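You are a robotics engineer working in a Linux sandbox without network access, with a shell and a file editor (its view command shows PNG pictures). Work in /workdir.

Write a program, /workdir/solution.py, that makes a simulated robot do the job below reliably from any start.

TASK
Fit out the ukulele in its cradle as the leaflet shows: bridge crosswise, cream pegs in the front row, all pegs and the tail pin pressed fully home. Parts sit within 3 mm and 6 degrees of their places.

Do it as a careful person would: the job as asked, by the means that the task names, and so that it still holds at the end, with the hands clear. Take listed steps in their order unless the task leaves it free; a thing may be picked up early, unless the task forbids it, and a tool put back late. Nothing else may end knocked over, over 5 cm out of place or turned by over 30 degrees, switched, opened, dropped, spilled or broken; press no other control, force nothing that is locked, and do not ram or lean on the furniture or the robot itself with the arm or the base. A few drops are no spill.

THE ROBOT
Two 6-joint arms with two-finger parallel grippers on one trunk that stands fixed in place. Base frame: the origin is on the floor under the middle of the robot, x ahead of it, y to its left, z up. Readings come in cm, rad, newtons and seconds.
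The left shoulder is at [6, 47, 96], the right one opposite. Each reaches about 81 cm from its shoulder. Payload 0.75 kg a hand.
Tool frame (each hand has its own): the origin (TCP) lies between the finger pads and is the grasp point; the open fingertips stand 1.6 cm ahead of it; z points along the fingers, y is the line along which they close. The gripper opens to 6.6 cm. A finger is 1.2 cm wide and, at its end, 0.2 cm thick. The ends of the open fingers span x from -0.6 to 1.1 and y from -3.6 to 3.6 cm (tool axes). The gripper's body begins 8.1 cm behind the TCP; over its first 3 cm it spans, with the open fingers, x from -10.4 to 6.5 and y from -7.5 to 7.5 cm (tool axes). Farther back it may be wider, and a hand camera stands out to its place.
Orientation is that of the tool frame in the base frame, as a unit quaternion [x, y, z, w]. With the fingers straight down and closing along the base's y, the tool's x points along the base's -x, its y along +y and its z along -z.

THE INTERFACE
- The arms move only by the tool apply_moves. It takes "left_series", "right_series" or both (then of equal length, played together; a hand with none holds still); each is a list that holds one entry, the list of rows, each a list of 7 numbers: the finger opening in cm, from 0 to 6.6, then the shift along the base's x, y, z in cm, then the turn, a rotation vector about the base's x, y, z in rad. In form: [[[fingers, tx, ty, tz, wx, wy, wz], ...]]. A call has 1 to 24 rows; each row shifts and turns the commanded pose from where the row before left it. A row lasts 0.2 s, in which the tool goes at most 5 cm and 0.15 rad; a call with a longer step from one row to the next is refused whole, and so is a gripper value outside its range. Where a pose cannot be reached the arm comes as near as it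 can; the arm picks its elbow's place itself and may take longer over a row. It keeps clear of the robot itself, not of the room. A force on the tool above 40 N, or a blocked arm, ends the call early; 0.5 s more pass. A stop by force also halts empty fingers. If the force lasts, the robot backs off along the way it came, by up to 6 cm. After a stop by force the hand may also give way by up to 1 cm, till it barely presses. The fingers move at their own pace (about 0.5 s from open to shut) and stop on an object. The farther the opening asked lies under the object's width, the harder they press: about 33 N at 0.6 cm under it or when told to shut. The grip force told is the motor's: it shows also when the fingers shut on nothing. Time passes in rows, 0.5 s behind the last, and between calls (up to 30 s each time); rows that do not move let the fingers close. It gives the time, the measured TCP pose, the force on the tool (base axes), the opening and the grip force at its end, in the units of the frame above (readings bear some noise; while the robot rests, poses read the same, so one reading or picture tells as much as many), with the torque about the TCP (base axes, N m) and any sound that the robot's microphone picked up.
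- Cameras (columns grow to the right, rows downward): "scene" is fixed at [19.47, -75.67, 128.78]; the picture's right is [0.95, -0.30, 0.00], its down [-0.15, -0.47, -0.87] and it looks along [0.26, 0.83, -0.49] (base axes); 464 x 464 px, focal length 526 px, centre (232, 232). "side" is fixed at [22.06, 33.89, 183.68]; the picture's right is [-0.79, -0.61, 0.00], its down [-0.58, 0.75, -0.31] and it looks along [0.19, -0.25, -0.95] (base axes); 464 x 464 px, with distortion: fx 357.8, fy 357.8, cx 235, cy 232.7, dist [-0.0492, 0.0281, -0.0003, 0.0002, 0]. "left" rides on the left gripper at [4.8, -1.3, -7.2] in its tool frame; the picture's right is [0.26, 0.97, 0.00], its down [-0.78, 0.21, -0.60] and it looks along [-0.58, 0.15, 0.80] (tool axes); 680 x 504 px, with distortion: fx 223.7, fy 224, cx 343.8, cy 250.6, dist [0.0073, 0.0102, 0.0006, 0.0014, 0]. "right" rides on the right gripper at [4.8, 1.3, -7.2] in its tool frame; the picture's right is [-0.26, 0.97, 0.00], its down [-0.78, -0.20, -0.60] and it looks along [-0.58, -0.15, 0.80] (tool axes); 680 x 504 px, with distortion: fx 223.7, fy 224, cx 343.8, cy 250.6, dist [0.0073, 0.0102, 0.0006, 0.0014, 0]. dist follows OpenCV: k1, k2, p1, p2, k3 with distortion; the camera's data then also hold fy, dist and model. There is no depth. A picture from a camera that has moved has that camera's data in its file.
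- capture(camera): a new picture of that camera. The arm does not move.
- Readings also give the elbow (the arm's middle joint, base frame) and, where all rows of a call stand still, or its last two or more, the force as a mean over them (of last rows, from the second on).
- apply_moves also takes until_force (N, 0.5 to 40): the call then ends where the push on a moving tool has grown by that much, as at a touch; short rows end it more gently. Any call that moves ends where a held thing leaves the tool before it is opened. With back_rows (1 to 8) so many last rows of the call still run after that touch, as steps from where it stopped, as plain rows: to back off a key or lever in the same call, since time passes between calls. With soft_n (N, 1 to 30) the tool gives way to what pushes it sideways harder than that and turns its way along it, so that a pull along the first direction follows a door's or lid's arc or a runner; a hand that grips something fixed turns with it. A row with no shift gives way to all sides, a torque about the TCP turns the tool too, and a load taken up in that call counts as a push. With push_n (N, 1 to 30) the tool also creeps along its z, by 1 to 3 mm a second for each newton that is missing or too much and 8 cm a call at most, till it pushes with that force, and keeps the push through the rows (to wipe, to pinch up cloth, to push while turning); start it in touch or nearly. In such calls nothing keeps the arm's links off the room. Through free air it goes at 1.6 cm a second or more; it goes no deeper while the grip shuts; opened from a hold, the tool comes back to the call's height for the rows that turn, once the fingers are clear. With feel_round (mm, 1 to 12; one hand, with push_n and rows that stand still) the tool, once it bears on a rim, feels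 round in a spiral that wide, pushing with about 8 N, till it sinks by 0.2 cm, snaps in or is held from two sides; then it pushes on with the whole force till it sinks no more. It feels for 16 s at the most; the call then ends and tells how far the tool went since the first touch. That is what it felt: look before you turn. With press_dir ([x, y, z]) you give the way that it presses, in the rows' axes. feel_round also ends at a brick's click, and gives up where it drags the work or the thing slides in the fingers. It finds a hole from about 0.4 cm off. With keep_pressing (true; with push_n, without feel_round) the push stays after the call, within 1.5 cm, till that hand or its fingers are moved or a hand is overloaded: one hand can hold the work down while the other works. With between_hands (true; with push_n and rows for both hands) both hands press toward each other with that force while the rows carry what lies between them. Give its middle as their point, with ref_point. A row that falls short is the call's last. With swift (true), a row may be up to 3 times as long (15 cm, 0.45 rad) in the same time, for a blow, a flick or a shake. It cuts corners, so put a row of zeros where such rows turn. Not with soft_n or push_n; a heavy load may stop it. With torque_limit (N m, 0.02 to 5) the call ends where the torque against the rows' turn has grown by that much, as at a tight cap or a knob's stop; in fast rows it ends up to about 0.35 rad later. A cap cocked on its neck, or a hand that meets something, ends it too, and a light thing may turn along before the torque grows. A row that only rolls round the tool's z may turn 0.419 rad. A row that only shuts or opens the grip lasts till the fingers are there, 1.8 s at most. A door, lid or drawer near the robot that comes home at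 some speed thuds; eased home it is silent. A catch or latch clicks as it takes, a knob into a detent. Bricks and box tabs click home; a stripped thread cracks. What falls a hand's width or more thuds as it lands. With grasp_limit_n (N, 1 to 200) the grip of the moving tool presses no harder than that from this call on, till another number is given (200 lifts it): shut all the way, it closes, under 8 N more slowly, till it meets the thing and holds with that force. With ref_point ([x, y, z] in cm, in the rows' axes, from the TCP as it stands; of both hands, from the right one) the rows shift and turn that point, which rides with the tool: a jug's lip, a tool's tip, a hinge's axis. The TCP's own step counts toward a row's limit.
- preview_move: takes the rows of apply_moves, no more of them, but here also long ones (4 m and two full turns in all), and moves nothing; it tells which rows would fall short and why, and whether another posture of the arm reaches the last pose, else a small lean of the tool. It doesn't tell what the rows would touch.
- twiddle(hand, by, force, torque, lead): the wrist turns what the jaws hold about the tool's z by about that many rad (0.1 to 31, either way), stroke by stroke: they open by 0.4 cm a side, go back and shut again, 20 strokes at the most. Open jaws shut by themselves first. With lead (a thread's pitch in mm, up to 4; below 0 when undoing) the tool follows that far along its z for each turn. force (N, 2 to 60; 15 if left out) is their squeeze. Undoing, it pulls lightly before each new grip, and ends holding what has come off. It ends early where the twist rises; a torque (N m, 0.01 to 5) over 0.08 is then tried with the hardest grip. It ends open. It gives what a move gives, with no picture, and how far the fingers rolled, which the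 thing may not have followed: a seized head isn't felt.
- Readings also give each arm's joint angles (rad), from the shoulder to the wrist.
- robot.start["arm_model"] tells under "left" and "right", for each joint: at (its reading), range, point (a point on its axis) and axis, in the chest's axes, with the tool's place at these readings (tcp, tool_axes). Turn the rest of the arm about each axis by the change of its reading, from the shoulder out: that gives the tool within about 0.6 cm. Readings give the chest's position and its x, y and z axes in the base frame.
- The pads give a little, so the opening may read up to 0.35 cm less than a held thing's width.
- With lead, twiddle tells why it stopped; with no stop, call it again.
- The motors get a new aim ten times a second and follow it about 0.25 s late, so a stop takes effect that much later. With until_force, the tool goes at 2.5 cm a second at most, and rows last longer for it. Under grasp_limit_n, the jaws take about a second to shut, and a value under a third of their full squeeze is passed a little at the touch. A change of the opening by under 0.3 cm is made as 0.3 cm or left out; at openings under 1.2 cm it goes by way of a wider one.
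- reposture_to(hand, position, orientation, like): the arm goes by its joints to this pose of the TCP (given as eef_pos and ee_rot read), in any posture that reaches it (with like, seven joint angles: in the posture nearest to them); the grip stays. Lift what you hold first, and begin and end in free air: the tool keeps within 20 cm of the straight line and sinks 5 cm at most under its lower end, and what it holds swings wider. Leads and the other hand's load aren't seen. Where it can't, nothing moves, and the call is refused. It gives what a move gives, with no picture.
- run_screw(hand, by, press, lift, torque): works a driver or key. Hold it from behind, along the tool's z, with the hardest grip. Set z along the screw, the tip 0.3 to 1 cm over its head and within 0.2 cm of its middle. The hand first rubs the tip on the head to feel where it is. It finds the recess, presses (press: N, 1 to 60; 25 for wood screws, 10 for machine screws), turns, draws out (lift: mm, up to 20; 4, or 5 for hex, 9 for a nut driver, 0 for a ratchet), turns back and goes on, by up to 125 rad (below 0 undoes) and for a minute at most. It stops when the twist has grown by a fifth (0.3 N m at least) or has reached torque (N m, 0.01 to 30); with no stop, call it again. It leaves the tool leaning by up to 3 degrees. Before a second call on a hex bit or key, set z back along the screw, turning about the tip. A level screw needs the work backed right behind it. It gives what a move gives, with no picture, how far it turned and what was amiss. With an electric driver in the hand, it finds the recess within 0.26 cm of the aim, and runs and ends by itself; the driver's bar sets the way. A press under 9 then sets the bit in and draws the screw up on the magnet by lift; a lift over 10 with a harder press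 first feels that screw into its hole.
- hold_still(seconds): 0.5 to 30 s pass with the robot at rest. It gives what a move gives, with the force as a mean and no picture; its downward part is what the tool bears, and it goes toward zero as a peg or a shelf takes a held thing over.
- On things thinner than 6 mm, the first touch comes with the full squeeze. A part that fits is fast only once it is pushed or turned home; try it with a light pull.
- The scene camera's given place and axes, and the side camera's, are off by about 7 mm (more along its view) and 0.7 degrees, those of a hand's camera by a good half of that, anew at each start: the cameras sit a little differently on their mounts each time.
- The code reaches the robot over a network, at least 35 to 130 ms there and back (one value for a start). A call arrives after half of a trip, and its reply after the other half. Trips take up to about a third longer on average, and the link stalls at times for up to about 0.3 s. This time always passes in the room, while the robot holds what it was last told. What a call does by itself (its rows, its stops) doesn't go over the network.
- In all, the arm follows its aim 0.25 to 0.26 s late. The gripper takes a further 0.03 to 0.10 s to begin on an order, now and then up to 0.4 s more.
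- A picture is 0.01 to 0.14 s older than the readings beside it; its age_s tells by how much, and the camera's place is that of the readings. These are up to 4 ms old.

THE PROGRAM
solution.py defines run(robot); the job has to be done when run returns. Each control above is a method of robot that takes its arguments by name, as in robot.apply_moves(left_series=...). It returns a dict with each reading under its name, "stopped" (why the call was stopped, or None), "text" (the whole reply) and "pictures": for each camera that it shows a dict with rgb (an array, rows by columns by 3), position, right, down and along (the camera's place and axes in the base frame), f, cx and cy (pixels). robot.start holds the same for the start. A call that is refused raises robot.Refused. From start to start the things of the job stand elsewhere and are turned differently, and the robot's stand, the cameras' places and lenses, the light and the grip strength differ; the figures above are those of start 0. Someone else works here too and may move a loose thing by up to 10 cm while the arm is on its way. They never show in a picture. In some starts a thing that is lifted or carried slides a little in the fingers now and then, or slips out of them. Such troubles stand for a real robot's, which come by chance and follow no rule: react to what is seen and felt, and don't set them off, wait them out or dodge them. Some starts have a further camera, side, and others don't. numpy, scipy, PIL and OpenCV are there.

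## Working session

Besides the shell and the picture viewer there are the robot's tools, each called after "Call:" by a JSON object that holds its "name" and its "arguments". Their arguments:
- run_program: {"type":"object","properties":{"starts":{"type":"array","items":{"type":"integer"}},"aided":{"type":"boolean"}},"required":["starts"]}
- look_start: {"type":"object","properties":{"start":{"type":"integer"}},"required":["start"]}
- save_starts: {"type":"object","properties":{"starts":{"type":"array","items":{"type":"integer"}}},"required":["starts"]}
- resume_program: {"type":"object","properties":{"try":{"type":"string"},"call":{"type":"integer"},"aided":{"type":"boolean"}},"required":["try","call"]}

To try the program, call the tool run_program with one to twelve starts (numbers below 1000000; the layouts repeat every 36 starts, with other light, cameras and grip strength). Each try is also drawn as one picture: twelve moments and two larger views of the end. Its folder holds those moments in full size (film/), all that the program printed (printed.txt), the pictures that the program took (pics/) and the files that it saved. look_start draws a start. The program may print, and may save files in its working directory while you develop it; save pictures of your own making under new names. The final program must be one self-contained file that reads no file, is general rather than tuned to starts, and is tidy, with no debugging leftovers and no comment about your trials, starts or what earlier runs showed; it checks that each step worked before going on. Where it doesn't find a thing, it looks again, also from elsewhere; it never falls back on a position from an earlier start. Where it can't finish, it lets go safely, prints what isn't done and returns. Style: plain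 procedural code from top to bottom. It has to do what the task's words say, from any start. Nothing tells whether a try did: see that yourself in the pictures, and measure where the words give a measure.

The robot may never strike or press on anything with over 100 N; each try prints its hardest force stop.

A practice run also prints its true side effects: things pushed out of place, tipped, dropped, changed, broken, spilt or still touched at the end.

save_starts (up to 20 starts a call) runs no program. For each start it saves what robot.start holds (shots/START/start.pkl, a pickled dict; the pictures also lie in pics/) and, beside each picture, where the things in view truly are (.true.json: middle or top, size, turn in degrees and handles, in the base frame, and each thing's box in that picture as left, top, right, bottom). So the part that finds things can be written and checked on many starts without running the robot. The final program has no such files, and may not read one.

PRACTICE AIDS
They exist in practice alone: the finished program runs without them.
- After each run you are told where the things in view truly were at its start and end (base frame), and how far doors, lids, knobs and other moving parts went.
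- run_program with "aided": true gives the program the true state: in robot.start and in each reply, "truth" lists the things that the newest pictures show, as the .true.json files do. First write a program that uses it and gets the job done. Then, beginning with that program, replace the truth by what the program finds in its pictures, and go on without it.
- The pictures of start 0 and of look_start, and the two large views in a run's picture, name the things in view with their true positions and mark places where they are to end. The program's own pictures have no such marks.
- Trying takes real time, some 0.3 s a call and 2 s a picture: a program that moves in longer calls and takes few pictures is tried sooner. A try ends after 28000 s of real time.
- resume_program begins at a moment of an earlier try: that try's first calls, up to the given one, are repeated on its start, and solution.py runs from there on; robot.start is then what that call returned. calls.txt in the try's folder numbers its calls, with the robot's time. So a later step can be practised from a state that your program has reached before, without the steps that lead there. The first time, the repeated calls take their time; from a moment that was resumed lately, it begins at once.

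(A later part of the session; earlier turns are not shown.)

```bash
cd /workdir; cat src/50_arm* src/60_plan* src/70_survey*
```

```text
# ---------------------------------------------------------------- the arms
# A joint rests short of its aim by its sag and friction. That lag is learnt for either way of moving and added to the aim.

LAGS = np.array([[0, -1.1, -0.5, 0, 0, 0], [0.11, 1.05, 0.45, 0.15, 0.25, 0.14]]).T * DEG
LAG_DOUBT = np.array([[0.1, 0.4, 0.4, 0.15, 0.2, 0.15], [0.05, 0.25, 0.15, 0.08, 0.1, 0.08]]).T * DEG
LAG_SCATTER = np.array([0.1, 0.16, 0.19, 0.14, 0.18, 0.16]) * DEG
LAG_DRIFT = np.array([0.01, 0.05, 0.06, 0.04, 0.06, 0.05]) * DEG
STIFFNESS = np.array([43, 265, 227, 40, 50, 15]) * 100.0
WIDE_OPEN = 6.6
LEAST_BEND = 0.4


def camera_pose(picture):
    u, _, v = np.linalg.svd(np.array([picture["right"], picture["down"], picture["along"]]).T)
    return pose(picture["position"], u @ v)


def add_arm(world, hand):
    start = world["robot"].start
    links, q = links_of(start, hand), np.array(start[hand + "_joint angles"])[TURNING]
    mount = inv(tool_at(links, q)) @ camera_pose(start["pictures"][hand])
    arm = add_thing(world, hand, links=links, q=q, aim=q, lags=LAGS.copy(), lag_cov=LAG_DOUBT[..., None] ** 2 * np.eye(2), opening=WIDE_OPEN,
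                    width=start[hand + "_width"], mount=mount, told_mount=mount, looked_from=q, astray=True)
    put(world, arm, tool_at(links, q), spread(0.5, 3))
    return arm


def misreading(arm):
    return twist_to(tool_at(arm["links"], arm["q"]), arm["local"])


def as_read(arm, T):
    """What the arm reads when its tool is truly at T (one pose or a stack)."""
    error, T = misreading(arm), np.array(T)
    T[..., :3, 3] -= error[:3]
    T[..., :3, :3] = turn(-error[3:]) @ T[..., :3, :3]
    return T


def note_joints(arm, q):
    arm.update(local=twisted(tool_at(arm["links"], q), misreading(arm)), q=q)


def note(world, reply):
    """Takes in a reply. The tool's place is read more finely than the joints, and so refines them."""
    for arm in world["arms"]:
        q = np.array(reply[arm["name"] + "_joint angles"])[TURNING]
        T, points, axes = skeleton(arm["links"], q)
        note_joints(arm, q + np.linalg.pinv(np.cross(axes, T[:3, 3] - points).T, 0.1) @ (reply[arm["name"] + "_eef_pos"] - T[:3, 3]))
        arm["width"] = reply[arm["name"] + "_width"]
    world["heard"] += str(reply.get("heard"))


def lag_terms(arm, q, way):
    """What sag and friction count for in the lags of joints that have moved that way. The shoulder's grow with the reach."""
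    reach = np.linalg.norm((tool_at(arm["links"], q)[:3, 3] - arm["links"]["shoulder"])[:2])
    return np.c_[np.ones(6), way] * np.array([1, reach / 50, 1, 1, 1, 1])[:, None]


def learn_lags(arm, way):
    terms = lag_terms(arm, arm["q"], way)
    for j in np.flatnonzero(way):
        cov, miss = arm["lag_cov"][j], arm["aim"][j] - arm["q"][j] - terms[j] @ arm["lags"][j]
        gain = cov @ terms[j] / max(terms[j] @ cov @ terms[j] + LAG_SCATTER[j] ** 2, abs(miss) * LAG_SCATTER[j] / 2)
        arm["lags"][j] += gain * miss
        cov -= np.outer(gain, terms[j] @ cov)


def send(world, arm, aims, **options):
    """Plays joint aims, a row each. True if they all ran."""
    rows = []
    for aim in aims:
        step = twist_to(tool_at(arm["links"], arm["aim"]), tool_at(arm["links"], aim))
        count = int(max(np.linalg.norm(step[:3]) / 4.8, np.linalg.norm(step[3:]) / 0.14)) + 1
        rows += [[float(arm["opening"]), *(step / count).tolist()]] * count
        arm["aim"] = aim
    for first in range(0, len(rows), 24):
        reply = world["robot"].apply_moves(**{arm["name"] + "_series": [rows[first:first + 24]]}, **options)
        note(world, reply)
        if reply["stopped"] or any("out of reach" in key for key in reply):
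            for other in world["arms"]:
                other.update(aim=other["q"], astray=True)
            return False
    return True


def bearing_down(arm, newtons):
    """How far the aim has to lie beyond the joints for the fingertips to press straight down with that force."""
    T, points, axes = skeleton(arm["links"], arm["q"])
    return np.cross(axes, carry(T, FINGERTIP) - points) @ (-newtons * UP) / STIFFNESS


def follow(world, arm, path, free=True, newtons=0):
    """Takes the joints along a path, ending with that push. In free air the lags are learnt from where they come to rest."""
    last, run, aims = arm["q"], np.zeros(6), []
    for k, q in enumerate(path):
        step = (q - last) * (np.abs(q - last) > 0.05 * DEG)
        last, run = last + step, step + run * (step * run >= 0)
        lag = (lag_terms(arm, q, np.sign(run)) * arm["lags"]).sum(1)
        aims += [] if aims else [arm["q"] + lag]
        aims.append(q + lag + bearing_down(arm, newtons * (k + 1) / len(path)))
    arm["lag_cov"][:, 0, 0] += LAG_DRIFT ** 2 * np.linalg.norm(np.abs(np.diff([arm["q"], *path], axis=0)).sum(0)) / DEG
    ran = send(world, arm, aims + aims[-1:])
    if ran and free and not arm["astray"]:
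        learn_lags(arm, np.sign(run) * (np.abs(run) > 0.3 * DEG))
    return ran


def relax(world, arm):
    """Takes the push off whatever the hand bears on."""
    follow(world, arm, [arm["q"]], free=False)


def path_through(arm, goals, pace):
    """Joint angles along straight lines through true poses of the tool, eased at each of them."""
    links, path = arm["links"], [arm["q"]]
    for goal in goals:
        a, b = path[-1], joints_for(links, as_read(arm, goal))
        A, B = tool_at(links, a), tool_at(links, b)
        count = 1 + int(np.ceil(1.5 * max(np.linalg.norm(B[:3, 3] - A[:3, 3]) / pace, np.abs(b - a).max() / 0.12)))
        for share in np.arange(1, count + 1) / count:
            share = share * share * (3 - 2 * share)
            path.append(joints_for(links, pose(A[:3, 3] + share * (B[:3, 3] - A[:3, 3]), tool_at(links, a + share * (b - a))[:3, :3])))
    return [within_reach(links, q, LEAST_BEND) for q in path[1:]]


def move(world, arm, *goals, pace=3.5, free=True, newtons=0):
    return follow(world, arm, path_through(arm, goals, pace), free, newtons)


def steer(world, arm, goal, within, free=True):
    """Moves till the readings have the tool at the goal."""
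    for _ in range(4):
        if not move(world, arm, goal, pace=1.0, free=free) or np.linalg.norm(arm["local"][:3, 3] - goal[:3, 3]) < within:
            break


def regain(world, arm):
    """After a stop the commanded pose is unknown: sets it anew, in free air."""
    for _ in range(3):
        if not arm["astray"]:
            return
        aim = within_reach(arm["links"], joints_for(arm["links"], shifted(tool_at(arm["links"], arm["q"]), 1.5 * UP)), 0.6)
        T = tool_at(arm["links"], aim)
        try:
            note(world, world["robot"].reposture_to(hand=arm["name"], position=T[:3, 3].tolist(), like=np.insert(aim, 2, 0).tolist(),
                                                    orientation=Rotation.from_matrix(T[:3, :3]).as_quat().tolist()))
            arm.update(aim=aim, astray=False)
        except world["robot"].Refused:
            send(world, arm, [aim + [0, -0.15, 0.2, 0, 0, 0]])


def fingers_to(world, arm, opening):
    arm["opening"] = float(np.clip(opening, 0, WIDE_OPEN))
    return send(world, arm, [arm["aim"]] * 3)


def look(world, arm):
    """A picture of the hand's camera, by which the hand is placed against the ukulele if that shows."""
    picture = world["robot"].capture(camera=arm["name"])["pictures"][arm["name"]]
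    note_joints(arm, joints_for(arm["links"], camera_pose(picture) @ inv(arm["told_mount"])))
    gone = twist_to(tool_at(arm["links"], arm["looked_from"]), tool_at(arm["links"], arm["q"]))
    far = np.linalg.norm(gone[:3]) + 8 * np.linalg.norm(gone[3:])
    loosen(world, arm, spread(min(0.05 + 0.025 * far, 0.5), min(0.15 + 0.07 * far, 1.5)))
    arm["looked_from"] = arm["q"]
    view = dict(read_picture(picture), arm=arm, pose=arm["local"] @ arm["mount"], fingers=fingers_shape(arm["width"]))
    if arm["mount"] is arm["told_mount"]:
        find_mount(world, view)
    view["placed"] = locate(world, view, world["things"]["ukulele"], 0.55, spread(0.7, 2.5), loose=arm)
    return view


def find_mount(world, view):
    """Places the camera on its hand by the fingers in its picture."""
    arm = view["arm"]
    found = fit(dict(view, pose=arm["told_mount"]), view["fingers"], np.eye(4), lever(spread(0.35, 0.4), -arm["told_mount"][:3, 3]))
    if found["share"] > 0.7:
        arm["mount"] = inv(found["pose"]) @ arm["told_mount"]
        view["pose"] = arm["local"] @ arm["mount"]
        loosen(world, arm, spread(0.4, 0.4))


def pointing(arm, x, y, z, tilt, swing=0.5):
    """The tool at a place, leaning by that many degrees: straight ahead (swing 0), or away from its shoulder (swing 1)."""
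    bearing = np.arctan2(*(np.array([x, y]) - arm["links"]["shoulder"][:2])[::-1])
    return pose([x, y, z], about(2, swing * bearing) @ about(1, (180 - tilt) * DEG))


# ---------------------------------------------------------------- choosing hand, grip and way

HOPELESS = 50.0
FINGER_ROOM = 0.5


def gripper_points(opening):
    """Points on the gripper in the tool's frame, and the room that each needs below it."""
    fingers = [(x, side * (opening / 2 + share * (0.18 + 0.44 * back)), 1.6 - back) for back in (0, 0.5, 1.2, 2.2, 3.5, 5, 7)
               for x in np.linspace(-0.165 - 0.36 * back, 0.84 + 0.2 * back, 3 + int(back)) for share in (0, 1) for side in (-1, 1)]
    body = [(x, y, z) for x in np.linspace(-10.4, 6.5, 9) for y in np.linspace(-7.5, 7.5, 8) for z in (-8.1, -15)]
    points = np.array(fingers + body)
    return points, 0.12 * (1.6 - points[:, 2])


def widened(heights, by):
    size = 2 * int(round(by / MAP_STEP)) + 1
    return cv2.dilate(heights, cv2.getStructuringElement(cv2.MORPH_ELLIPSE, (size, size)))


def headroom(heights, tools, points, room):
    """The least gap under the points of each of a stack of tools."""
    placed = np.einsum("nij,kj->nki", tools[:, :3, :3], points) + tools[:, None, :3, 3]
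    return (placed[..., 2] - under(heights, placed) - room).min(1)


def strain(arm, tools):
    """How awkward each of a stack of tool poses is for the arm."""
    total = 0
    for q in (joints_for(arm["links"], tools), joints_for(arm["links"], as_read(arm, tools))):
        inside = np.minimum(q - arm["links"]["limits"][:, 0], arm["links"]["limits"][:, 1] - q).min(-1)
        excess = [(0.95 - q[..., 2]) / 0.3, (0.6 - q[..., 2]) / 0.08, (0.7 - q[..., 4]) / 0.3, (np.abs(q[..., 3]) - 0.7) / 0.7,
                  (np.abs(q[..., 5]) - 1.2) / 1.5, (0.2 - inside) / 0.05]
        total = total + sum(np.maximum(e, 0) ** 2 for e in excess) / 2 + HOPELESS * ((q[..., 2] < 0.3) | (q[..., 4] < 0.2))
    return total


def grips_of(part):
    """Poses of the tool in the part's frame, the width that each pinches, and its drawback."""
    grips = []
    for point, closing, width, drawback in part["pinches"]:
        for y in (closing, -closing):
            for tilt in range(-60, 61, 5):
                axes = turn(-y * tilt * DEG) @ np.c_[np.cross(y, -UP), y, -UP]
                grips.append((pose(point - axes @ FINGERTIP, axes), width, drawback + ((tilt - 12) / (30 if tilt > 12 else 18)) ** 2))
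    return [np.array(column) for column in zip(*grips)]


def is_round(part):
    return part["alike"] <= 15


def twins(part, T):
    return np.array([T @ spin("z", degrees) for degrees in range(0, 360, part["alike"])])


def grip_costs(arm, grips, poses, heights, spare):
    """The cost of each grip on a part at each pose, with the fingers that much wider open than the part."""
    tools = poses[:, None] @ grips[0]
    costs = strain(arm, tools) + HOPELESS * ((tools[..., 2, 2] > -0.45) | (np.abs(tools[..., 2, 1]) > 0.4))
    for width in np.unique(grips[1]):
        rows = (costs < HOPELESS) & (grips[1] == width)
        for by, gap in ((0.2, 0.0), (0.6, 0.2)) if rows.any() else ():
            room = headroom(widened(heights, by), tools[rows], *gripper_points(min(width + spare, WIDE_OPEN)))
            costs[rows] += np.minimum((np.maximum(gap - room, 0) / 0.1) ** 2, 2 * HOPELESS if gap == 0 else 1.5)
    return costs


def outward(arm, T):
    return unit((T[:3, 3] - arm["links"]["shoulder"]) * [1, 1, 0])


def far_side(arm, part, seat):
    """From a seat's middle toward its edge or corner that is farthest from the shoulder, in the seat's axes."""
    way = outward(arm, seat) @ seat[:3, :3]
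    return (way if is_round(part) else np.sign(way)) * [1, 1, 0]


def canted(arm, part, seat, cant, points):
    """The part at its seat with its far side dipped by the cant, raised till the lowest of the points is level with the seat."""
    T = pose(axes=turn(np.cross(UP, far_side(arm, part, seat) * [*cant, 0]) * DEG))
    return seat @ shifted(T, -carry(T, points)[:, 2].min() * UP)


def seatings(arm, part):
    """The ways in which an arm may bring a part into its seat."""
    return [dict(pose=canted(arm, part, seat, cant, corners_of(part["form"])), cant=cant, drawback=1.5 * k)
            for seat in twins(part, place_of(part["host"]) @ part["seat"] @ pose(0.25 * UP)) for k, cant in enumerate(part["cants"])]


def goal_costs(arm, grips, goals, heights):
    costs = grip_costs(arm, grips, np.array([goal["pose"] for goal in goals]), heights, FINGER_ROOM)
    return costs + [[goal["drawback"]] for goal in goals]


def plan_transfer(world, part, goals=None, start=None):
    """The best hand and grip to take the part from where it is, or from the start, to its seat or to one of the goals."""
    heights, grips, starts, plans = height_map(world, part), grips_of(part), twins(part, place_of(part) if start is None else start), []
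    for arm in world["arms"]:
        ends = goals or seatings(arm, part)
        picks, places = grip_costs(arm, grips, starts, heights, 2 * FINGER_ROOM), goal_costs(arm, grips, ends, heights)
        total = picks.min(0) + places.min(0) + grips[2]
        k = total.argmin()
        plans.append(dict(arm=arm, grip=grips[0][k], width=grips[1][k], cost=total[k], start=starts[picks[:, k].argmin()],
                          goal=ends[places[:, k].argmin()]["pose"]))
    return min(plans, key=lambda plan: plan["cost"])


def best_goal(world, part, goals):
    """The goal that suits the grip in which the part is held."""
    grips = inv(part["local"])[None], np.array([part["pinched"]])
    return goals[goal_costs(part["hand"], grips, goals, height_map(world, part)).argmin()]


def reach_for(arms, point):
    """The arm that best puts its fingertips on a point, and the most upright pose in which it does so with ease."""
    tilts, options = np.arange(0, 55, 5), []
    for arm in arms:
        tools = np.array([pointing(arm, *point, tilt, 1) @ pose(-FINGERTIP) for tilt in tilts])
        costs = strain(arm, tools) + (tilts / 25) ** 2
        options.append((costs.min(), arm, tools[costs.argmin()]))
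    return min(options, key=lambda option: option[0])[1:]


def travel(world, arm, goal, load=None):
    """Takes the hand to the goal, as high over the things as it and its load need."""
    regain(world, arm)
    points, room = gripper_points(arm["width"])
    if load is not None:
        corners = carry(load["local"], corners_of(load["form"]))
        points, room = np.r_[points, corners], np.r_[room, np.zeros(len(corners))]
    heights, here, best = widened(height_map(world, load), 1.5), arm["local"], None
    for level in max(here[2, 3], goal[2, 3]) + np.array([0, 2, 4, 7, 11, 16]):
        way = [shifted(T, (level - T[2, 3]) * UP) for T in (here, goal)]
        path = path_through(dict(arm, q=joints_for(arm["links"], as_read(arm, way[0])), local=way[0]), way[1:], 1.5)
        tools = np.array([twisted(tool_at(arm["links"], q), misreading(arm)) for q in path])
        gap = min(headroom(heights, tools, points, room).min(), 1.5)
        if best is None or gap > best[0] + 0.1:
            best = gap, [T for T, end in zip(way, (here, goal)) if level - end[2, 3] > 0.5]
        if gap >= 1.5:
            break
    return move(world, arm, *best[1], goal)


# ---------------------------------------------------------------- finding the things

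# Places (x, y, z, tilt) from which a hand's camera takes in the table.
STATIONS = {"left": [(48, 10, 98, 15), (42, 5, 96, 0), (44, 36, 98, 0), (52, 36, 98, 25), (34, 28, 96, 0)],
            "right": [(48, -10, 98, 15), (42, -5, 96, 0), (44, -36, 98, 0), (52, -30, 98, 20), (34, -24, 96, 0)]}
PARKED = {"left": (36, 46, 102, 0), "right": (36, -46, 102, 0)}


def park(world, arm):
    if not arm.get("parked"):
        travel(world, arm, pointing(arm, *PARKED[arm["name"]]))
        arm["parked"] = True


def call_up(world, arm):
    """Gives an arm the table to itself."""
    for other in world["arms"]:
        if other is not arm:
            park(world, other)
    if arm.get("parked"):
        arm.update(parked=False, astray=True)


def stock(world, view, holder):
    """Enters what stands in a holder, which is turned whichever way round the picture bears out."""
    parts = [part for part in world["parts"] if part.get("kept", [None])[0] is holder and not known(part)]
    fingers = [(view["fingers"], place_of(view["arm"]))]
    ways = [holder["local"] @ spin("z", degrees) for degrees in (0, 180)]
    shares = np.array([[fit(view, part["form"], place_of(holder["on"]) @ way @ part["kept"][1], spread(0.2, 1), fingers, tries=1)["share"]
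                        for part in parts] for way in ways])
    best = shares.sum(1).argmax()
    if shares[best].sum() > 0.3 * len(parts) + 0.25:
        holder.update(local=ways[best], stocked=True)
        for part, share in zip(parts, shares[best]):
            if share > 0.6 or "hand" not in part:
                put(world, part, place_of(holder) @ part["kept"][1], lever(spread([0.04, 0.04, 0.02], [1.5, 1.5, 5]), -1.3 * UP), holder)


def unstock(world, holder):
    holder.update(stocked=False, local=None)
    for part in world["parts"]:
        if part["on"] is holder:
            part.update(on=None, local=None)


def take_stock(world, view):
    """Checks or finds all that stands free on the table."""
    for thing in world["things"].values():
        if "form" not in thing or "done" in thing or thing.get("stocked") or thing["name"] == "ukulele" and view["placed"]:
            continue
        if "kept" not in thing or "hand" in thing and thing["on"] is not thing["kept"][0]:
            if review(world, view, thing) and thing["name"] in ("rack", "block"):
                stock(world, view, thing)


def survey(world, enough, jitter=0.0):
    """Looks over the table from one station after another till there is enough."""
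    for arm in world["arms"]:
        for k, (x, y, z, tilt) in enumerate(STATIONS[arm["name"]]):
            if enough(arm, k):
                break
            call_up(world, arm)
            travel(world, arm, pointing(arm, x + jitter, y + 2 * jitter, z - abs(jitter), tilt))
            take_stock(world, look(world, arm))


def set_up(robot):
    """The world before anything is seen: the table, the hands, and the parts with their seats, in the leaflet's order."""
    world = dict(robot=robot, things={}, cov=np.zeros((0, 0)), parts=[], heard="")
    put(world, add_thing(world, "table"), pose([50, 0, TABLE_HEIGHT]), spread([0, 0, 0.5], 0))
    world["arms"] = [add_arm(world, hand) for hand in ("left", "right")]
    ukulele, rack, block = (add_thing(world, name, **KINDS[name]) for name in ("ukulele", "rack", "block"))

    def add_part(name, kind, host, place, kept=None):
        part = add_thing(world, name, kind=kind, host=host, seat=pose(place), **KINDS[kind])
        if kept:
            part["kept"] = kept[0], pose(kept[1])
        world["parts"].append(part)
        return part

    soundboard = add_part("soundboard", "soundboard", ukulele, (0, 0, -0.6))
    add_part("fretboard", "fretboard", ukulele, (0, -21.15, 0))
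    add_part("nut", "nut", ukulele, (0, NUT_SLOT, -0.6))
    add_part("saddle", "saddle", soundboard, (0, 0, 1.2), (block, (0, 3, 0.5)))
    add_part("tail pin", "tail pin", ukulele, (0, TAIL_HOLE, -1.35), (rack, (0, -10, 0.4)))
    for k, (x, y) in enumerate(MEDALLION_PITS):
        add_part(f"medallion {k + 1}", "medallion", ukulele, (x, y, -0.6))
    for colour, x in PEG_ROWS.items():
        for k, y in enumerate(PEG_COLUMNS):
            add_part(f"{colour} peg {k + 1}", f"{colour} peg", ukulele, (x, y, -1.35), (rack, (2.75 * np.sign(x), 10 - 5 * k, 0.4)))
    return world
```

```bash
cd /workdir; cat src/75_hands* src/80_job*; cat lv.py lg.sh sm.py
```

```text
# ---------------------------------------------------------------- taking and letting go


def apart(A, B):
    twist = twist_to(A, B)
    return np.linalg.norm(twist[:3]), np.linalg.norm(twist[3:]) / DEG


def slackness(part, shift, degrees):
    """The covariance of a held part that may have slid or turned so much between the fingertips."""
    tool = part["on"]["local"]
    cov = spread(shift * np.array([1, 0.25, 1]), degrees * np.array([0.3, 1, 0.5]), tool[:3, :3])
    return lever(cov, place_of(part)[:3, 3] - carry(tool, FINGERTIP))


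def held(part):
    return part["on"] is part.get("hand") and part["hand"]["width"] > 0.5 * part["pinched"]


def see_held(world, part):
    """A look at a held part and at what lies under it. False if the part is no longer in the hand."""
    if not held(part):
        return False
    view = look(world, part["hand"])
    if part["host"] is not world["things"]["ukulele"]:
        locate(world, view, part["host"])
    loosen(world, part, slackness(part, 0.015, 0.4))
    any(locate(world, view, part, 0.45, slackness(part, *slack)) for slack in ((0.3, 8), (0.7, 20)))
    return True


def see_standing(world, arm, part):
    """A look at a part that stands free or in its holder."""
    view, holder = look(world, arm), part["on"]
    part["last"] = place_of(part)[:3, 3]
    if not holder.get("stocked"):
        return review(world, view, part)
    shown = sum(locate(world, view, thing) for thing in world["things"].values() if holder is thing or holder is thing["on"])
    if shown and not (in_plain_view(world, view, part) and sighting(world, view, part)["share"] < 0.2):
        return True
    unstock(world, holder)
    return False


def pick(world, part, plan):
    """Takes the part with the planned grip. False if it is not where the plan has it, or is not in the hand afterwards."""
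    arm, planned = plan["arm"], place_of(part)
    grip = inv(planned) @ plan["start"] @ plan["grip"]
    call_up(world, arm)
    arm["opening"] = min(plan["width"] + 2 * FINGER_ROOM + 0.2, WIDE_OPEN)
    for height in (5, 1.8):
        travel(world, arm, shifted(place_of(part) @ grip, height * UP))
        if not see_standing(world, arm, part):
            return False
        shift, degrees = apart(planned, place_of(part))
        if shift > 2 or degrees > 12:
            return False
    steer(world, arm, place_of(part) @ grip, 0.18)
    fingers_to(world, arm, 0)
    holder = part["on"]
    part.update(hand=arm, pinched=plan["width"], origins=[dict(pose=place_of(part), drawback=0)] * (holder is world["things"]["table"]))
    off = (inv(arm["local"]) @ place_of(part) @ grip)[:3, 3] * [1, 0, 1]
    put(world, part, arm["local"] @ pose(off) @ inv(grip), np.zeros((6, 6)), arm)
    loosen(world, part, slackness(part, 0.1, 2))
    move(world, arm, shifted(arm["local"], 3 * UP), pace=1.0, free=False)
    if not held(part) and holder.get("stocked"):
        unstock(world, holder)
    return see_held(world, part)


def let_go(world, part, support):
    """Opens the fingers as wide as there is room for, and lifts the hand off the part."""
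    arm, heights = part["hand"], widened(height_map(world, part), 0.2)
    relax(world, arm)
    openings = np.minimum(part["pinched"] + np.array([2.5, 1.6, 1.1, 0.7]), WIDE_OPEN)
    roomy = [w for w in openings if headroom(heights, arm["local"][None], *gripper_points(w))[0] > 0]
    put(world, part, place_of(part), spread(0.15, 3), support)
    fingers_to(world, arm, (roomy or openings[-1:])[0])
    move(world, arm, shifted(arm["local"], 3.5 * UP), pace=1.0, free=False)


# ---------------------------------------------------------------- setting a part into its seat

WAIST, SHOULDER, PITCH, ROLL = FINE_JOINTS = [0, 1, 4, 5]


def seat_of(part, lift=0.0):
    """The part's seat, turned the way round that is nearest to how the part is now."""
    seat = place_of(part["host"]) @ part["seat"]
    yaw = heading(inv(seat) @ place_of(part))
    return seat @ pose(lift * UP) @ spin("z", yaw if is_round(part) else part["alike"] * round(yaw / part["alike"]))


def over_rim(part):
    """How high the points of the part's foot are over the rim of its seat."""
    return carry(inv(seat_of(part, part["depth"])) @ place_of(part), part["foot"])[:, 2]


def off_seat(part):
    """How far the part's foot is aside of its seat."""
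    return np.linalg.norm((carry(inv(seat_of(part)) @ place_of(part), part["foot"]) - part["foot"])[:, :2], axis=1).max()


def proud(part):
    return over_rim(part).max() + part["depth"]


def caught(part):
    return over_rim(part).max() < -part["entry"] and off_seat(part) < 0.3


def lead_of(part):
    """From where the part is to land to the middle of its seat."""
    seat = seat_of(part)
    return seat[:3, :3] @ (far_side(part["hand"], part, seat) * [*part["lead"], 0])


def joint_rates(part):
    """How a held part shifts, and turns about the vertical, with each joint."""
    arm = part["hand"]
    points, axes = skeleton(arm["links"], arm["q"])[1:]
    return np.c_[np.cross(axes, place_of(part)[:3, 3] - misreading(arm)[:3] - points), axes[:, 2]].T


def sink(world, part, by, shift=np.zeros(3), yaw=0.0):
    """Lowers a held part by the shoulder alone, while waist and wrist make up the rest of a shift and a turn.
    The elbow, which sticks, is left alone. Tells how far the part came down."""
    arm, before, rates = part["hand"], place_of(part)[2, 3], joint_rates(part)
    aim = arm["aim"].copy()
    aim[FINE_JOINTS] += np.linalg.solve(rates[:, FINE_JOINTS], [*shift, yaw])
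    lag = lag_terms(arm, arm["q"], np.ones(6))[SHOULDER] @ arm["lags"][SHOULDER]
    aim[SHOULDER] = arm["q"][SHOULDER] + lag - by / rates[2, SHOULDER]
    send(world, arm, [(arm["aim"] + aim) / 2, aim])
    return before - place_of(part)[2, 3]


def bottom_out(world, part, most):
    """Lowers a held part till it bears on something, or by that much."""
    push, end = 0.25, place_of(part)[2, 3] - most
    while push < 0.6 and place_of(part)[2, 3] > end and not part["hand"]["astray"]:
        push += 0.15 * (sink(world, part, push) < 0.06)


def line_up(world, part, cant, aside):
    """Brings the held part just over the near side of its seat, far side dipped. Gives the pose in which it is to land."""
    arm = part["hand"]
    for attempt in range(6):
        seat = seat_of(part, part["depth"])
        landing = shifted(canted(arm, part, seat, cant, part["foot"]), aside - lead_of(part))
        hover = shifted(landing, 0.7 * UP + 0.2 * outward(arm, seat))
        miss = twist_to(place_of(part), hover)
        if attempt and np.linalg.norm(miss[:2]) < 0.35 and abs(miss[2]) < 0.35 and np.linalg.norm(miss[3:]) < 1.5 * DEG:
            break
        if over_rim(part).min() < 0.2:
            move(world, arm, shifted(arm["local"], (0.8 - over_rim(part).min()) * UP), pace=0.4, free=False)
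        regain(world, arm)
        steer(world, arm, hover @ inv(part["local"]), 0.2)
        if not see_held(world, part):
            break
    return landing


def feel_in(world, part, landing):
    """Steers the held part down on the landing. From there it slides across the seat till it drops in or gets nowhere."""
    arm, push, stalls, lead = part["hand"], 0.2, 0, lead_of(part)
    for _ in range(30):
        heights = over_rim(part)
        if arm["astray"] or heights.max() < -part["entry"] - 0.18 or stalls > 4 + np.linalg.norm(lead) / 0.06:
            break
        miss = twist_to(place_of(part), shifted(landing, 2 * lead * (stalls > 0)))
        rates = joint_rates(part)[:3, SHOULDER]
        shift = (0.7 * (miss[:3] - min(miss[2], 0) * rates / rates[2])).clip(-0.08, 0.08) * [1, 1, 0]
        came = sink(world, part, max(push, heights.min() / 2), shift, 0 if is_round(part) or stalls else 0.6 * miss[5])
        if came > 0.05:
            push = 0.2
        elif over_rim(part).min() < -0.04 or push > 0.6:
            push, stalls = push + np.clip(part["bearing"] - push, -0.15, 0.15), stalls + 1
        else:
            push += 0.15


def enter(world, part, cant):
    """Offers the held part to its seat, a little farther off the middle each time, till its whole foot is in."""
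    for attempt in range(10):
        aside = 0.04 * np.sqrt(attempt) * np.array([np.cos(2.4 * attempt), np.sin(2.4 * attempt), 0])
        landing = line_up(world, part, cant, aside)
        if held(part):
            feel_in(world, part, landing)
        if not see_held(world, part):
            return False
        if caught(part):
            return True
        if strain(part["hand"], landing @ inv(part["local"])) > HOPELESS:
            break
    return False


def bear_down(world, arm, goal, newtons):
    """Pushes straight down toward the goal. If nothing snaps, the wrist rocks a little, as only a straight push takes a peg home."""
    if move(world, arm, goal, pace=0.3, free=False, newtons=newtons) and newtons > 12 and "snap" not in world["heard"]:
        aim = arm["aim"].copy()
        aim[PITCH] = arm["q"][PITCH] + bearing_down(arm, newtons)[PITCH]
        send(world, arm, [aim + np.eye(6)[PITCH] * degrees * DEG for degrees in (0, 0, 0.4, 0.8, 0.8, 0.3, -0.3, -0.7, -0.7, 0)])


def push_in(world, part):
    """Takes a part that has entered its seat as far down as the grip will."""
    if not part["pushes"]:
        bottom_out(world, part, over_rim(part).min() + part["depth"] + 0.05)
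    for newtons in part["pushes"]:
        if "snap" not in world["heard"] and (newtons == part["pushes"][0] or see_held(world, part)):
            bear_down(world, part["hand"], seat_of(part, 0.2) @ inv(part["local"]), newtons)


def inspect(world, view, part):
    """Measures how high and how straight a part sits in its seat. False if it does not show there."""
    if part["host"] is not world["things"]["ukulele"]:
        locate(world, view, part["host"])
    T = seat_of(part, 0.2) if known(part) else place_of(part["host"]) @ part["seat"]
    put(world, part, T, spread([0.03, 0.03, 0.2], [2, 2, 30 if is_round(part) else 0.5]), part["host"])
    return locate(world, view, part, 0.55, spread([0.1, 0.1, 0.4], 6))


def in_seat(part):
    return over_rim(part).min() < -0.15 and off_seat(part) < 0.3


def overlook(world, part, height=4.0, swing=0.0):
    """A look at a part's seat from above."""
    top = carry(place_of(part["host"]) @ part["seat"], corners_of(part["form"])[:, 2].max() * UP)
    arm, tool = reach_for(world["arms"], top + height * UP)
    call_up(world, arm)
    arm["opening"] = WIDE_OPEN
    travel(world, arm, twisted(tool, np.r_[0, 0, 0, swing * DEG * UP]))
    return look(world, arm)


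def press(world, part, newtons):
    """Presses on top of a part with the shut fingers."""
    top = corners_of(part["form"])[:, 2].max() * UP
    arm, tool = reach_for(world["arms"], carry(place_of(part), top))
    axes = tool[:3, :3]
    tip = axes @ (FINGERTIP - [np.clip(8 * axes[2, 0], -0.45, 0.45), 0, 0])
    call_up(world, arm)
    arm["opening"] = 0
    travel(world, arm, pose(carry(place_of(part), top) + 2 * UP - tip, axes))
    look(world, arm)
    steer(world, arm, pose(carry(place_of(part), top) + 0.5 * UP - tip, axes), 0.12)
    look(world, arm)
    bear_down(world, arm, pose(carry(seat_of(part, 0.2), top) - tip, axes), newtons)
    relax(world, arm)
    move(world, arm, shifted(arm["local"], 2.5 * UP), pace=1.0, free=False)
    fingers_to(world, arm, 4)
    return arm


def make_sure(world, part):
    """Checks that a part is home, and presses it while it is in its seat but not home. A push fit is home once it has snapped."""
    arm = part["hand"]
    for k, newtons in enumerate((*part["presses"], None)):
        snapped = bool(part["pushes"]) and "snap" in world["heard"]
        seen = inspect(world, look(world, arm), part) or snapped or any(inspect(world, overlook(world, part, 4, swing), part) for swing in (25, -25))
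        if snapped or seen and k >= part["wedges"] and proud(part) < part["home"] and lean(inv(seat_of(part)) @ place_of(part)) < 4:
            return True
        if not seen:
            part.update(last=place_of(part)[:3, 3], local=None)
        if not seen or not in_seat(part) or newtons is None:
            return False
        arm = press(world, part, newtons)


def install(world, part):
    """Carries the held part to its seat, sets it in and lets go. False if it did not get in."""
    goal = best_goal(world, part, seatings(part["hand"], part))
    for offset in part.get("asides", []) + [(0, 0, 0)]:
        travel(world, part["hand"], shifted(goal["pose"], offset + (part["depth"] + 1.4) * UP) @ inv(part["local"]), part)
        if not see_held(world, part):
            return False
    world["heard"] = ""
    if not enter(world, part, goal["cant"]):
        return False
    push_in(world, part)
    let_go(world, part, part["host"])
    return True


# ---------------------------------------------------------------- setting a part down on the table


def bare_spots(world, arm, part):
    """Places in the middle of the table with room for the part, by a fresh picture."""
    call_up(world, arm)
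    travel(world, arm, pointing(arm, *STATIONS[arm["name"]][1]), part if part["on"] is arm else None)
    view, level = look(world, arm), place_of(world["things"]["table"])[2, 3]
    spots = np.array([(x, y, level) for x in range(30, 56, 2) for y in range(-24, 25, 2)])
    room = np.linalg.norm(part["foot"], axis=1).max() + 2.2
    rings = np.vstack([at_height(circle(radius, n=16), 0) for radius in np.arange(0.3, room + 0.5, 0.5)])
    bare = lookup(paint_map(view, PAINT["table"]), project(view, spots[:, None] + rings), cv2.BORDER_CONSTANT).mean(1)
    spots = spots[bare > bare.max() - 0.03]
    chosen = []
    for spot in spots[np.argsort(np.linalg.norm(spots[:, :2] - [42, 0], axis=1))]:
        chosen += [spot] * all(np.linalg.norm(spot - other) > 5 for other in chosen)
    return chosen


def resting(part, spot, tip, yaws):
    return [dict(pose=pose(spot) @ spin("z", yaw) @ lying(part, tip), drawback=0) for yaw in yaws]


def plan_relay(world, part):
    """The best plan to stand the part on the table somewhere from where a hand takes it well to its seat."""
    best = dict(cost=np.inf)
    for spot in bare_spots(world, reach_for(world["arms"], place_of(part)[:3, 3])[0], part):
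        for yaw in range(0, part["alike"], 45):
            goals = resting(part, spot, 0, range(yaw, 360, part["alike"]))
            plan = dict(plan_transfer(world, part, goals), relay=goals)
            if plan["cost"] < best["cost"]:
                plan["cost"] += plan_transfer(world, part, start=goals[0]["pose"])["cost"]
                best = min(best, plan, key=lambda plan: plan["cost"])
    return best


def set_down(world, part, goals):
    """Stands the held part on the table, in the one of the poses that suits the grip."""
    arm, table = part["hand"], world["things"]["table"]
    goal = best_goal(world, part, goals)["pose"]
    travel(world, arm, shifted(goal, 2.5 * UP) @ inv(part["local"]), part)
    for gap in (1.0, 0.7):
        if not see_held(world, part):
            return False
        regain(world, arm)
        steer(world, arm, shifted(goal, gap * UP) @ inv(part["local"]), 0.25)
    bottom_out(world, part, place_of(part)[2, 3] - goal[2, 3] + 1)
    let_go(world, part, table)
    loosen(world, part, spread([0.2, 0.2, 0.1], 3))
    return review(world, look(world, arm), part)


def put_aside(world, part):
    """Frees the hand of a part that would not go in."""
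    move(world, part["hand"], shifted(part["hand"]["local"], 3 * UP), pace=1.0, free=False)
    goals = part["origins"] or [goal for spot in bare_spots(world, part["hand"], part) for goal in resting(part, spot, 0, range(0, 360, 45))]
    set_down(world, part, goals)


# ---------------------------------------------------------------- the job

AWKWARD = 12.0


def missing(world):
    return [thing for thing in world["things"].values() if not known(thing)]


def find(world, part):
    """Looks for a part round where it last was, then over the whole table."""
    for dx, dy, height in ((0, 0, 9), (-4, 7, 12), (-4, -7, 12), (-9, 0, 16), (6, 0, 12)) if "last" in part else ():
        arm, tool = reach_for(world["arms"], np.r_[part["last"][:2] + [dx, dy], TABLE_HEIGHT + 3 + height])
        call_up(world, arm)
        arm["opening"] = WIDE_OPEN
        travel(world, arm, tool)
        take_stock(world, look(world, arm))
        if known(part):
            return True
    for jitter in (0, 3, -3):
        survey(world, lambda arm, k: known(part), jitter)
    return known(part)


def fit_part(world, part):
    """Takes a part to its seat, by way of the table if no one grip will do, and starts anew when it goes astray."""
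    for _ in range(10):
        if not known(part) and not find(world, part):
            return False
        plan = plan_transfer(world, part)
        if plan["cost"] > AWKWARD:
            relay = plan_relay(world, part)
            plan = relay if relay["cost"] + AWKWARD / 2 < plan["cost"] else plan
        if plan["cost"] > HOPELESS:
            return False
        if not pick(world, part, plan):
            pass
        elif "relay" in plan:
            set_down(world, part, plan["relay"])
        elif install(world, part):
            if make_sure(world, part):
                return True
            if part["pushes"] and known(part) and in_seat(part):
                return False
        elif held(part):
            put_aside(world, part)
        if part["on"] is plan["arm"]:
            part.update(last=place_of(part)[:3, 3], local=None, on=None)
            fingers_to(world, plan["arm"], WIDE_OPEN)
    return False


def run(robot):
    world = set_up(robot)
    for arm in world["arms"]:
        regain(world, arm)
    survey(world, lambda arm, k: k >= 3 and (arm["name"] == "left" or not missing(world)))
    for part in world["parts"]:
        part["done"] = part["host"].get("done", True) and fit_part(world, part)
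    for arm in world["arms"]:
        park(world, arm)
    undone = [part["name"] for part in world["parts"] if not part["done"]]
    print("Not done: " + ", ".join(undone) if undone else "The ukulele is fitted out.")
"""lv.py RUN looks... [r=radius px] [c=thing to centre on] [raw] [full]"""
from eng import *
def load(run,k):
    d=pickle.load(open(glob.glob(f'/workdir/runs/{int(run):03d}_*/look{k:03d}.pkl')[0] if '_' not in str(run) else f'/workdir/runs/{run}/look{k:03d}.pkl','rb'))
    d['picture']['rgb']=cv2.imdecode(d['picture']['rgb'],1); v=read_picture(d['picture']); v['pose']=d['cam']; v['fingers']=fingers_shape(d['width']); return d,v
def kind(n): return n if n in KINDS else n[:-2]
def placed(d,key='after'): return [(KINDS[kind(n)]['form'],T) for n,T in d[key].items() if kind(n) in KINDS]
if __name__=='__main__':
    o=dict(a.split('=') for a in sys.argv[2:] if '=' in a); ims=[]; ks=[int(a) for a in sys.argv[2:] if a.isdigit()]
    for k in ks:
        d,v=load(sys.argv[1],k); A=d['after'][d['hand']]; r=int(o.get('r',45)); sc=1 if 'full' in sys.argv else max(2,int(240/r))
        im=draw(v,[] if 'raw' in sys.argv else placed(d)+[(v['fingers'],A)],sc=sc,gamma=float(o.get('g',0.8)))
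        P=d['after'][o['c'].replace('_',' ')][:3,3] if 'c' in o else carry(A,[0.6,0,3])
        ims.append(im[::-1,::-1] if 'full' in sys.argv else cropat(v,im,P,r,sc,int(o.get('s',380))))
    mont(ims,int(o.get('n',3 if 'full' in sys.argv else 5)),'/workdir/v/a.png',0.85 if 'full' in sys.argv else 1,ks)
#!/bin/bash
# lg.sh RUNDIR FROM TO [pattern]
awk -v a=${2:--1} -v b=${3:-9999} '$1>=a && $1<=b' /workdir/runs/$1/log.txt | grep -E "${4:-.}" | sed -E 's/, / /g; s/-0\.0([] ])/0\1/g; s/ 0\.0([] ])/ 0\1/g; s/apply_moves //; s/see_held/H/; s/see_standing/S/' | cut -c1-${W:-170}
import sys,glob,re
for d in sorted(glob.glob('runs/%03d_start*'%int(sys.argv[1]))):
    out=[];n=dict(t=0,p=0,f=0,r=0,k=0,s=0); ev=[]; first=0
    for l in open(d+'/log.txt'):
        w=l.split()
        if w[1]=='line_up': n['t']+=1
        elif w[1]=='press': n['p']+=1
        elif w[1]=='find': n['f']+=1
        elif w[1]=='set_down': n['r']+=1
        elif w[1]=='pick': n['k']+=1
        elif w[1]=='call':
            if 'stopped' in l: n['s']+=1
            ev+=re.findall('thud|pop|slip|left the',l)[:1]
        elif w[1]=='fit_part':
            m=re.search(r'===== (.*) (True|False)',l); nm=m[1][:3]+(m[1][-1] if m[1][-1].isdigit() else '')
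            odd=''.join(f'{k}{v}' for k,v in n.items() if v>(1 if k in 'tk' else 0))
            if odd or ev or m[2]=='False': out.append(f"{nm}@{first}{'' if m[2]=='True' else ' FAIL'} {odd} {','.join(ev)}".strip())
            n=dict.fromkeys(n,0); ev=[]; first=int(w[0])+1
    print(d[5:],'; '.join(out), ('| open @%d '%first+''.join(f'{k}{v}' for k,v in n.items() if v)) if any(n.values()) else '')
```

```bash
cd /workdir; python3 sm.py 19; python3 sm.py 18; for r in 018_start29 019_start11; do echo == $r; a=$(grep -n "fit_part ===== fretboard" runs/$r/log.txt | cut -d: -f1); b=$(grep -n "fit_part ===== nut" runs/$r/log.txt | cut -d: -f1); sed -n "${a},${b}p" runs/$r/log.txt | sed -E 's/, / /g' | cut -c1-170 | tail -32; done
```

```text
019_start1 fre@15 t31p1f1r3k5; nut@127 t4p1r1k2; sad@151 FAIL f1; tai@181 p3f1r1k3s1 left the; med2@217 t3; bla1@228 p1s1; bla3@247 p1; bla4@258 p1; cre1@269 p1; cre2@280 p2; cre4@302 p1 
019_start10 nut@21 p1f1r1k3; sad@41 t2p1; tai@53 r1k2; med1@68 t8f1r1k2; bla1@109 p1; bla3@128 p1; cre1@147 p1; cre4@174 p1 
019_start11 nut@21 p1r1k2; sad@38 t2p3k2; tai@61 FAIL f3r1k4; med1@160 t2; bla1@176 p1; cre1@211 p1; cre3@230 p1 
019_start2 nut@21 t11p1f1r2k4s1; sad@71 p1; tai@81 p1r1k2; bla3@130 p4s3; cre3@174 p1 
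019_start4 sou@0 f1k2s1 left the; nut@25 p1r1k2; sad@42 p1; tai@53 t6p1r1k2; med1@81 t2r1k2 
019_start6 nut@21 p1; sad@31 t2p1; tai@43 p2r1k2; med1@64 f7k8; med2@92 t2r1k2s4; bla3@129 t2p1; cre2@158 p1; cre4@177 p1 
019_start7 nut@23 p1f1r1k2; sad@45 p1; tai@55 p1r1k2; med2@80 t2; bla3@106 p1; bla4@117 t2; cre1@127 p1; cre2@138 p1 
019_start9 nut@23 t2p1; sad@35 p1; tai@45 p3r1k2; bla3@100 p1; cre1@119 p1; cre2@130 p1; cre4@149 p1 
018_start0 nut@22 r1k2; sad@36 t2f1k2; tai@48 p1r1k2; bla4@105 p3; cre3@138 p1; cre4@149 p1f1k2s1 left the 
018_start29 fre@15 f1k2s1 left the; nut@26 r1k2; tai@48 p2r1k2; med2@76 p1s1; cre2@125 p1; cre3@136 p2; cre4@150 p1 
018_start5 nut@21 r1k2; sad@35 t2; tai@44 p1r1k2; med2@69 t2; cre1@110 p1; cre2@121 p1; cre3@132 p1; cre4@143 p1 
018_start8 fre@13 t2f1k2s1; nut@33 t5r1k2s1; sad@58 s1; tai@66 p2r1k3; med2@95 f1k2; bla1@105 p3; bla3@130 p1; bla4@141 p1; cre1@152 p3; cre3@177 p1; cre4@188 p1s1 
== 018_start29
29 see_held -11.46 +63.41 h -0.91 -0.86 r +2.3 -0.4 -8.8 F [-2 1 -10] w 3.48 [0.52 0.0 2.71] uku 0.00/0 nut 0.97/75
29 pick nut True left cost 1.44 w 3.6 tilt 10.0 True
30 see_held -12.19 +19.98 h -1.83 -1.73 r +1.9 -0.6 +45.3 F [-20 25 1] w 3.48 [0.58 0.0 2.76] uku 0.86/219 nut 0.96/76
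31 see_held -11.86 +19.55 h -3.01 -2.99 r +0.1 -0.2 +45.5 F [0 1 4] w 3.48 [0.57 0.0 2.77] uku 0.72/200 nut 0.97/77
31 sink 0.25 -11.99 +19.47 h -3.20 -3.19 r -0.2 -0.0 +44.7 [5 -9 3]
31 sink 0.25 -12.09 +19.61 h -3.52 -3.52 r +0.1 -0.1 +44.6 [-16 21 3]
31 sink 0.25 -12.08 +19.60 h -3.52 -3.52 r +0.1 -0.0 +44.6 [-11 14 3]
31 sink 0.4 -12.11 +19.68 h -3.64 -3.62 r +0.5 +0.3 +44.6 [-20 24 3]
31 sink 0.4 -12.03 +19.59 h -3.66 -3.65 r +0.2 +0.2 +44.6 [-1 0 7]
31 sink 0.55 -12.03 +19.59 h -3.66 -3.65 r +0.3 +0.2 +44.6 [-18 22 6]
32 set_down True [44.0 0.0 74.07] [44.02 0.04 74.18] 0.96 uku 0.85/341 nut 1.00/75 nut 1.00/75
33 see_standing True [44.03 0.02 74.03] uku 0.61/146 nut 0.79/55 nut 0.79/55
34 see_standing True [44.03 0.02 74.04] nut 0.08/2 nut 0.48/14 nut 0.59/47
35 see_held -11.76 +19.45 h -0.78 -0.72 r -2.1 -1.4 +44.7 F [0 -1 -8] w 0.68 [0.72 -0.0 2.9] uku 0.64/96 nut 0.66/35 nut 0.64/34
35 pick nut True right cost 0.61 w 0.8 tilt 10.92 False
36 see_held +0.15 +0.07 h +1.82 +2.12 r -3.4 +4.0 +0.4 F [3 3 5] w 0.68 [0.71 0.01 2.9] uku 0.99/481 nut 0.91/48
37 see_held -0.11 -0.08 h +0.68 +0.99 r -3.9 +4.0 +0.3 F [0 0 4] w 0.68 [0.72 0.01 2.9] uku 0.98/445 nut 0.72/38 nut 0.74/39
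37 line_up 2 -0.11 -0.08 h +0.68 +0.99 r -3.9 +4.0 +0.3
37 sink 0.34 -0.49 -0.17 h +0.10 +0.45 r -4.6 +4.5 +0.2 [-12 -10 1]
37 sink 0.2 -0.61 -0.09 h -0.30 +0.07 r -4.8 +4.8 +0.3 [-12 -7 4]
37 sink 0.2 -0.54 -0.05 h -0.30 +0.05 r -4.6 +4.6 -0.2 [-8 -4 7]
37 sink 0.1 -0.42 +0.00 h -0.34 -0.00 r -4.6 +4.4 -0.1 [-20 -14 6]
37 sink 0.2 -0.33 +0.01 h -0.40 -0.07 r -4.6 +4.4 -0.1 [-13 -9 8]
37 sink 0.2 -0.32 +0.02 h -0.42 -0.07 r -4.5 +4.4 -0.0 [-14 -7 9]
37 sink 0.1 -0.18 +0.02 h -0.53 -0.21 r -4.2 +4.1 -0.0 [2 1 9]
37 sink 0.2 -0.17 +0.01 h -0.53 -0.21 r -4.2 +4.1 -0.0 [-14 -9 9]
37 sink 0.1 -0.10 +0.00 h -0.53 -0.22 r -4.2 +3.9 -0.0 [-1 -1 14]
38 see_held -0.20 -0.05 h -0.71 -0.06 r -5.3 +9.2 +0.3 F [-1 -1 14] w 0.68 [0.82 -0.07 2.92] uku 0.97/436 nut 0.37/10 nut 1.00/34
38 enter ----- nut True 12
38 push_in 0 -0.20 -0.05 h -0.71 -0.06 r -5.3 +9.2 +0.3
39 inspect nut True proud 0.22 -0.01 -0.01 h -0.48 -0.38 r +0.9 +1.3 +0.4 uku 0.98/439 nut 0.89/31
39 fit_part ===== nut True 61 calls; now 163 t 299.3 cpu 40.6 wall 313.5
== 019_start11
24 pick nut True left cost 0.73 w 0.8 tilt 10.0 True
25 see_held -17.84 +28.85 h -1.81 -1.80 r +0.2 -0.0 +45.5 F [2 -3 5] w 0.69 [0.39 0.02 2.56] uku 0.48/125 nut 0.77/36 nut 0.78/36
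26 see_held -17.80 +28.67 h -2.69 -2.67 r +0.2 -0.2 +44.8 F [-1 1 -1] w 0.69 [0.39 0.02 2.57] uku 0.48/114 nut 0.72/34 nut 0.77/36
26 sink 0.25 -17.94 +28.82 h -3.36 -3.36 r +0.2 -0.0 +45.1 [1 -3 5]
26 sink 0.25 -17.99 +28.85 h -3.72 -3.70 r +0.4 +0.0 +45.1 [-7 10 5]
26 sink 0.25 -17.99 +28.85 h -3.73 -3.71 r +0.4 +0.0 +45.1 [-1 2 9]
26 sink 0.4 -17.99 +28.84 h -3.72 -3.72 r +0.4 +0.1 +45.2 [-1 2 9]
26 sink 0.55 -18.00 +28.84 h -3.73 -3.73 r +0.3 +0.2 +45.3 [6 -7 10]
27 set_down True [38.0 4.0 74.07] [38.01 4.05 74.12] 1.92 uku 0.48/135 nut 0.77/54 nut 0.77/54
28 see_standing True [38.05 4.05 74.11] uku 0.84/166 nut 0.89/59 nut 0.89/59
29 see_standing True [38.05 4.05 74.08] uku 0.73/145 nut 0.87/65 nut 0.87/65
30 see_held -17.51 +28.80 h -0.64 -0.53 r -3.9 -0.5 +45.3 F [5 8 -8] w 0.69 [0.61 -0.01 3.08] uku 0.81/143 nut 0.77/40 nut 0.75/39
30 pick nut True right cost 0.61 w 0.8 tilt 11.05 False
31 see_held +0.19 -0.11 h +2.01 +2.32 r -4.9 +3.8 +0.4 F [4 3 7] w 0.69 [0.6 -0.01 3.1] uku 0.95/419 nut 0.87/45
32 see_held -0.19 +0.06 h +0.83 +1.12 r -3.9 +3.7 +0.5 F [14 8 -6] w 0.69 [0.59 -0.01 3.12] uku 0.98/429 nut 0.96/50
32 line_up 4 -0.19 +0.06 h +0.83 +1.12 r -3.9 +3.7 +0.5
32 sink 0.42 -0.35 -0.10 h +0.43 +0.74 r -4.1 +4.1 +0.1 [3 3 4]
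32 sink 0.21 -0.46 -0.22 h +0.06 +0.39 r -4.2 +4.5 +0.0 [-4 -2 4]
32 sink 0.2 -0.46 -0.19 h -0.07 +0.26 r -4.2 +4.5 +0.1 [-10 -4 7]
32 sink 0.2 -0.44 -0.18 h -0.07 +0.26 r -4.2 +4.4 -0.1 [-9 -4 7]
32 sink 0.1 -0.37 -0.16 h -0.08 +0.25 r -4.1 +4.3 -0.1 [-16 -7 7]
32 sink 0.1 -0.29 -0.08 h -0.17 +0.16 r -4.0 +4.3 -0.1 [-14 -7 5]
32 sink 0.2 -0.17 -0.01 h -0.32 -0.01 r -3.9 +4.1 -0.0 [-12 -6 7]
32 sink 0.2 -0.06 +0.01 h -0.42 -0.13 r -3.8 +3.8 +0.1 [-9 -6 9]
32 sink 0.2 +0.01 -0.00 h -0.52 -0.23 r -3.9 +3.7 +0.1 [-14 -8 8]
33 see_held -0.14 -0.03 h -0.72 -0.09 r -4.5 +9.1 +0.2 F [-14 -8 8] w 0.69 [0.71 -0.05 3.13] uku 0.95/424 nut 0.62/18 nut 0.97/31
33 enter ----- nut True 14
33 push_in 0 -0.14 -0.03 h -0.72 -0.09 r -4.5 +9.1 +0.2
34 inspect nut True proud 0.28 -0.02 -0.06 h -0.66 -0.32 r +0.7 +5.3 +1.9 uku 0.95/416 nut 0.75/27 nut 1.00/35
36 press 6
37 inspect nut True proud 0.17 -0.00 +0.00 h -0.44 -0.43 r -0.0 -0.1 -0.0 uku 0.90/410 nut 0.92/34
37 fit_part ===== nut True 76 calls; now 171 t 295.0 cpu 34.44 wall 286.46
```

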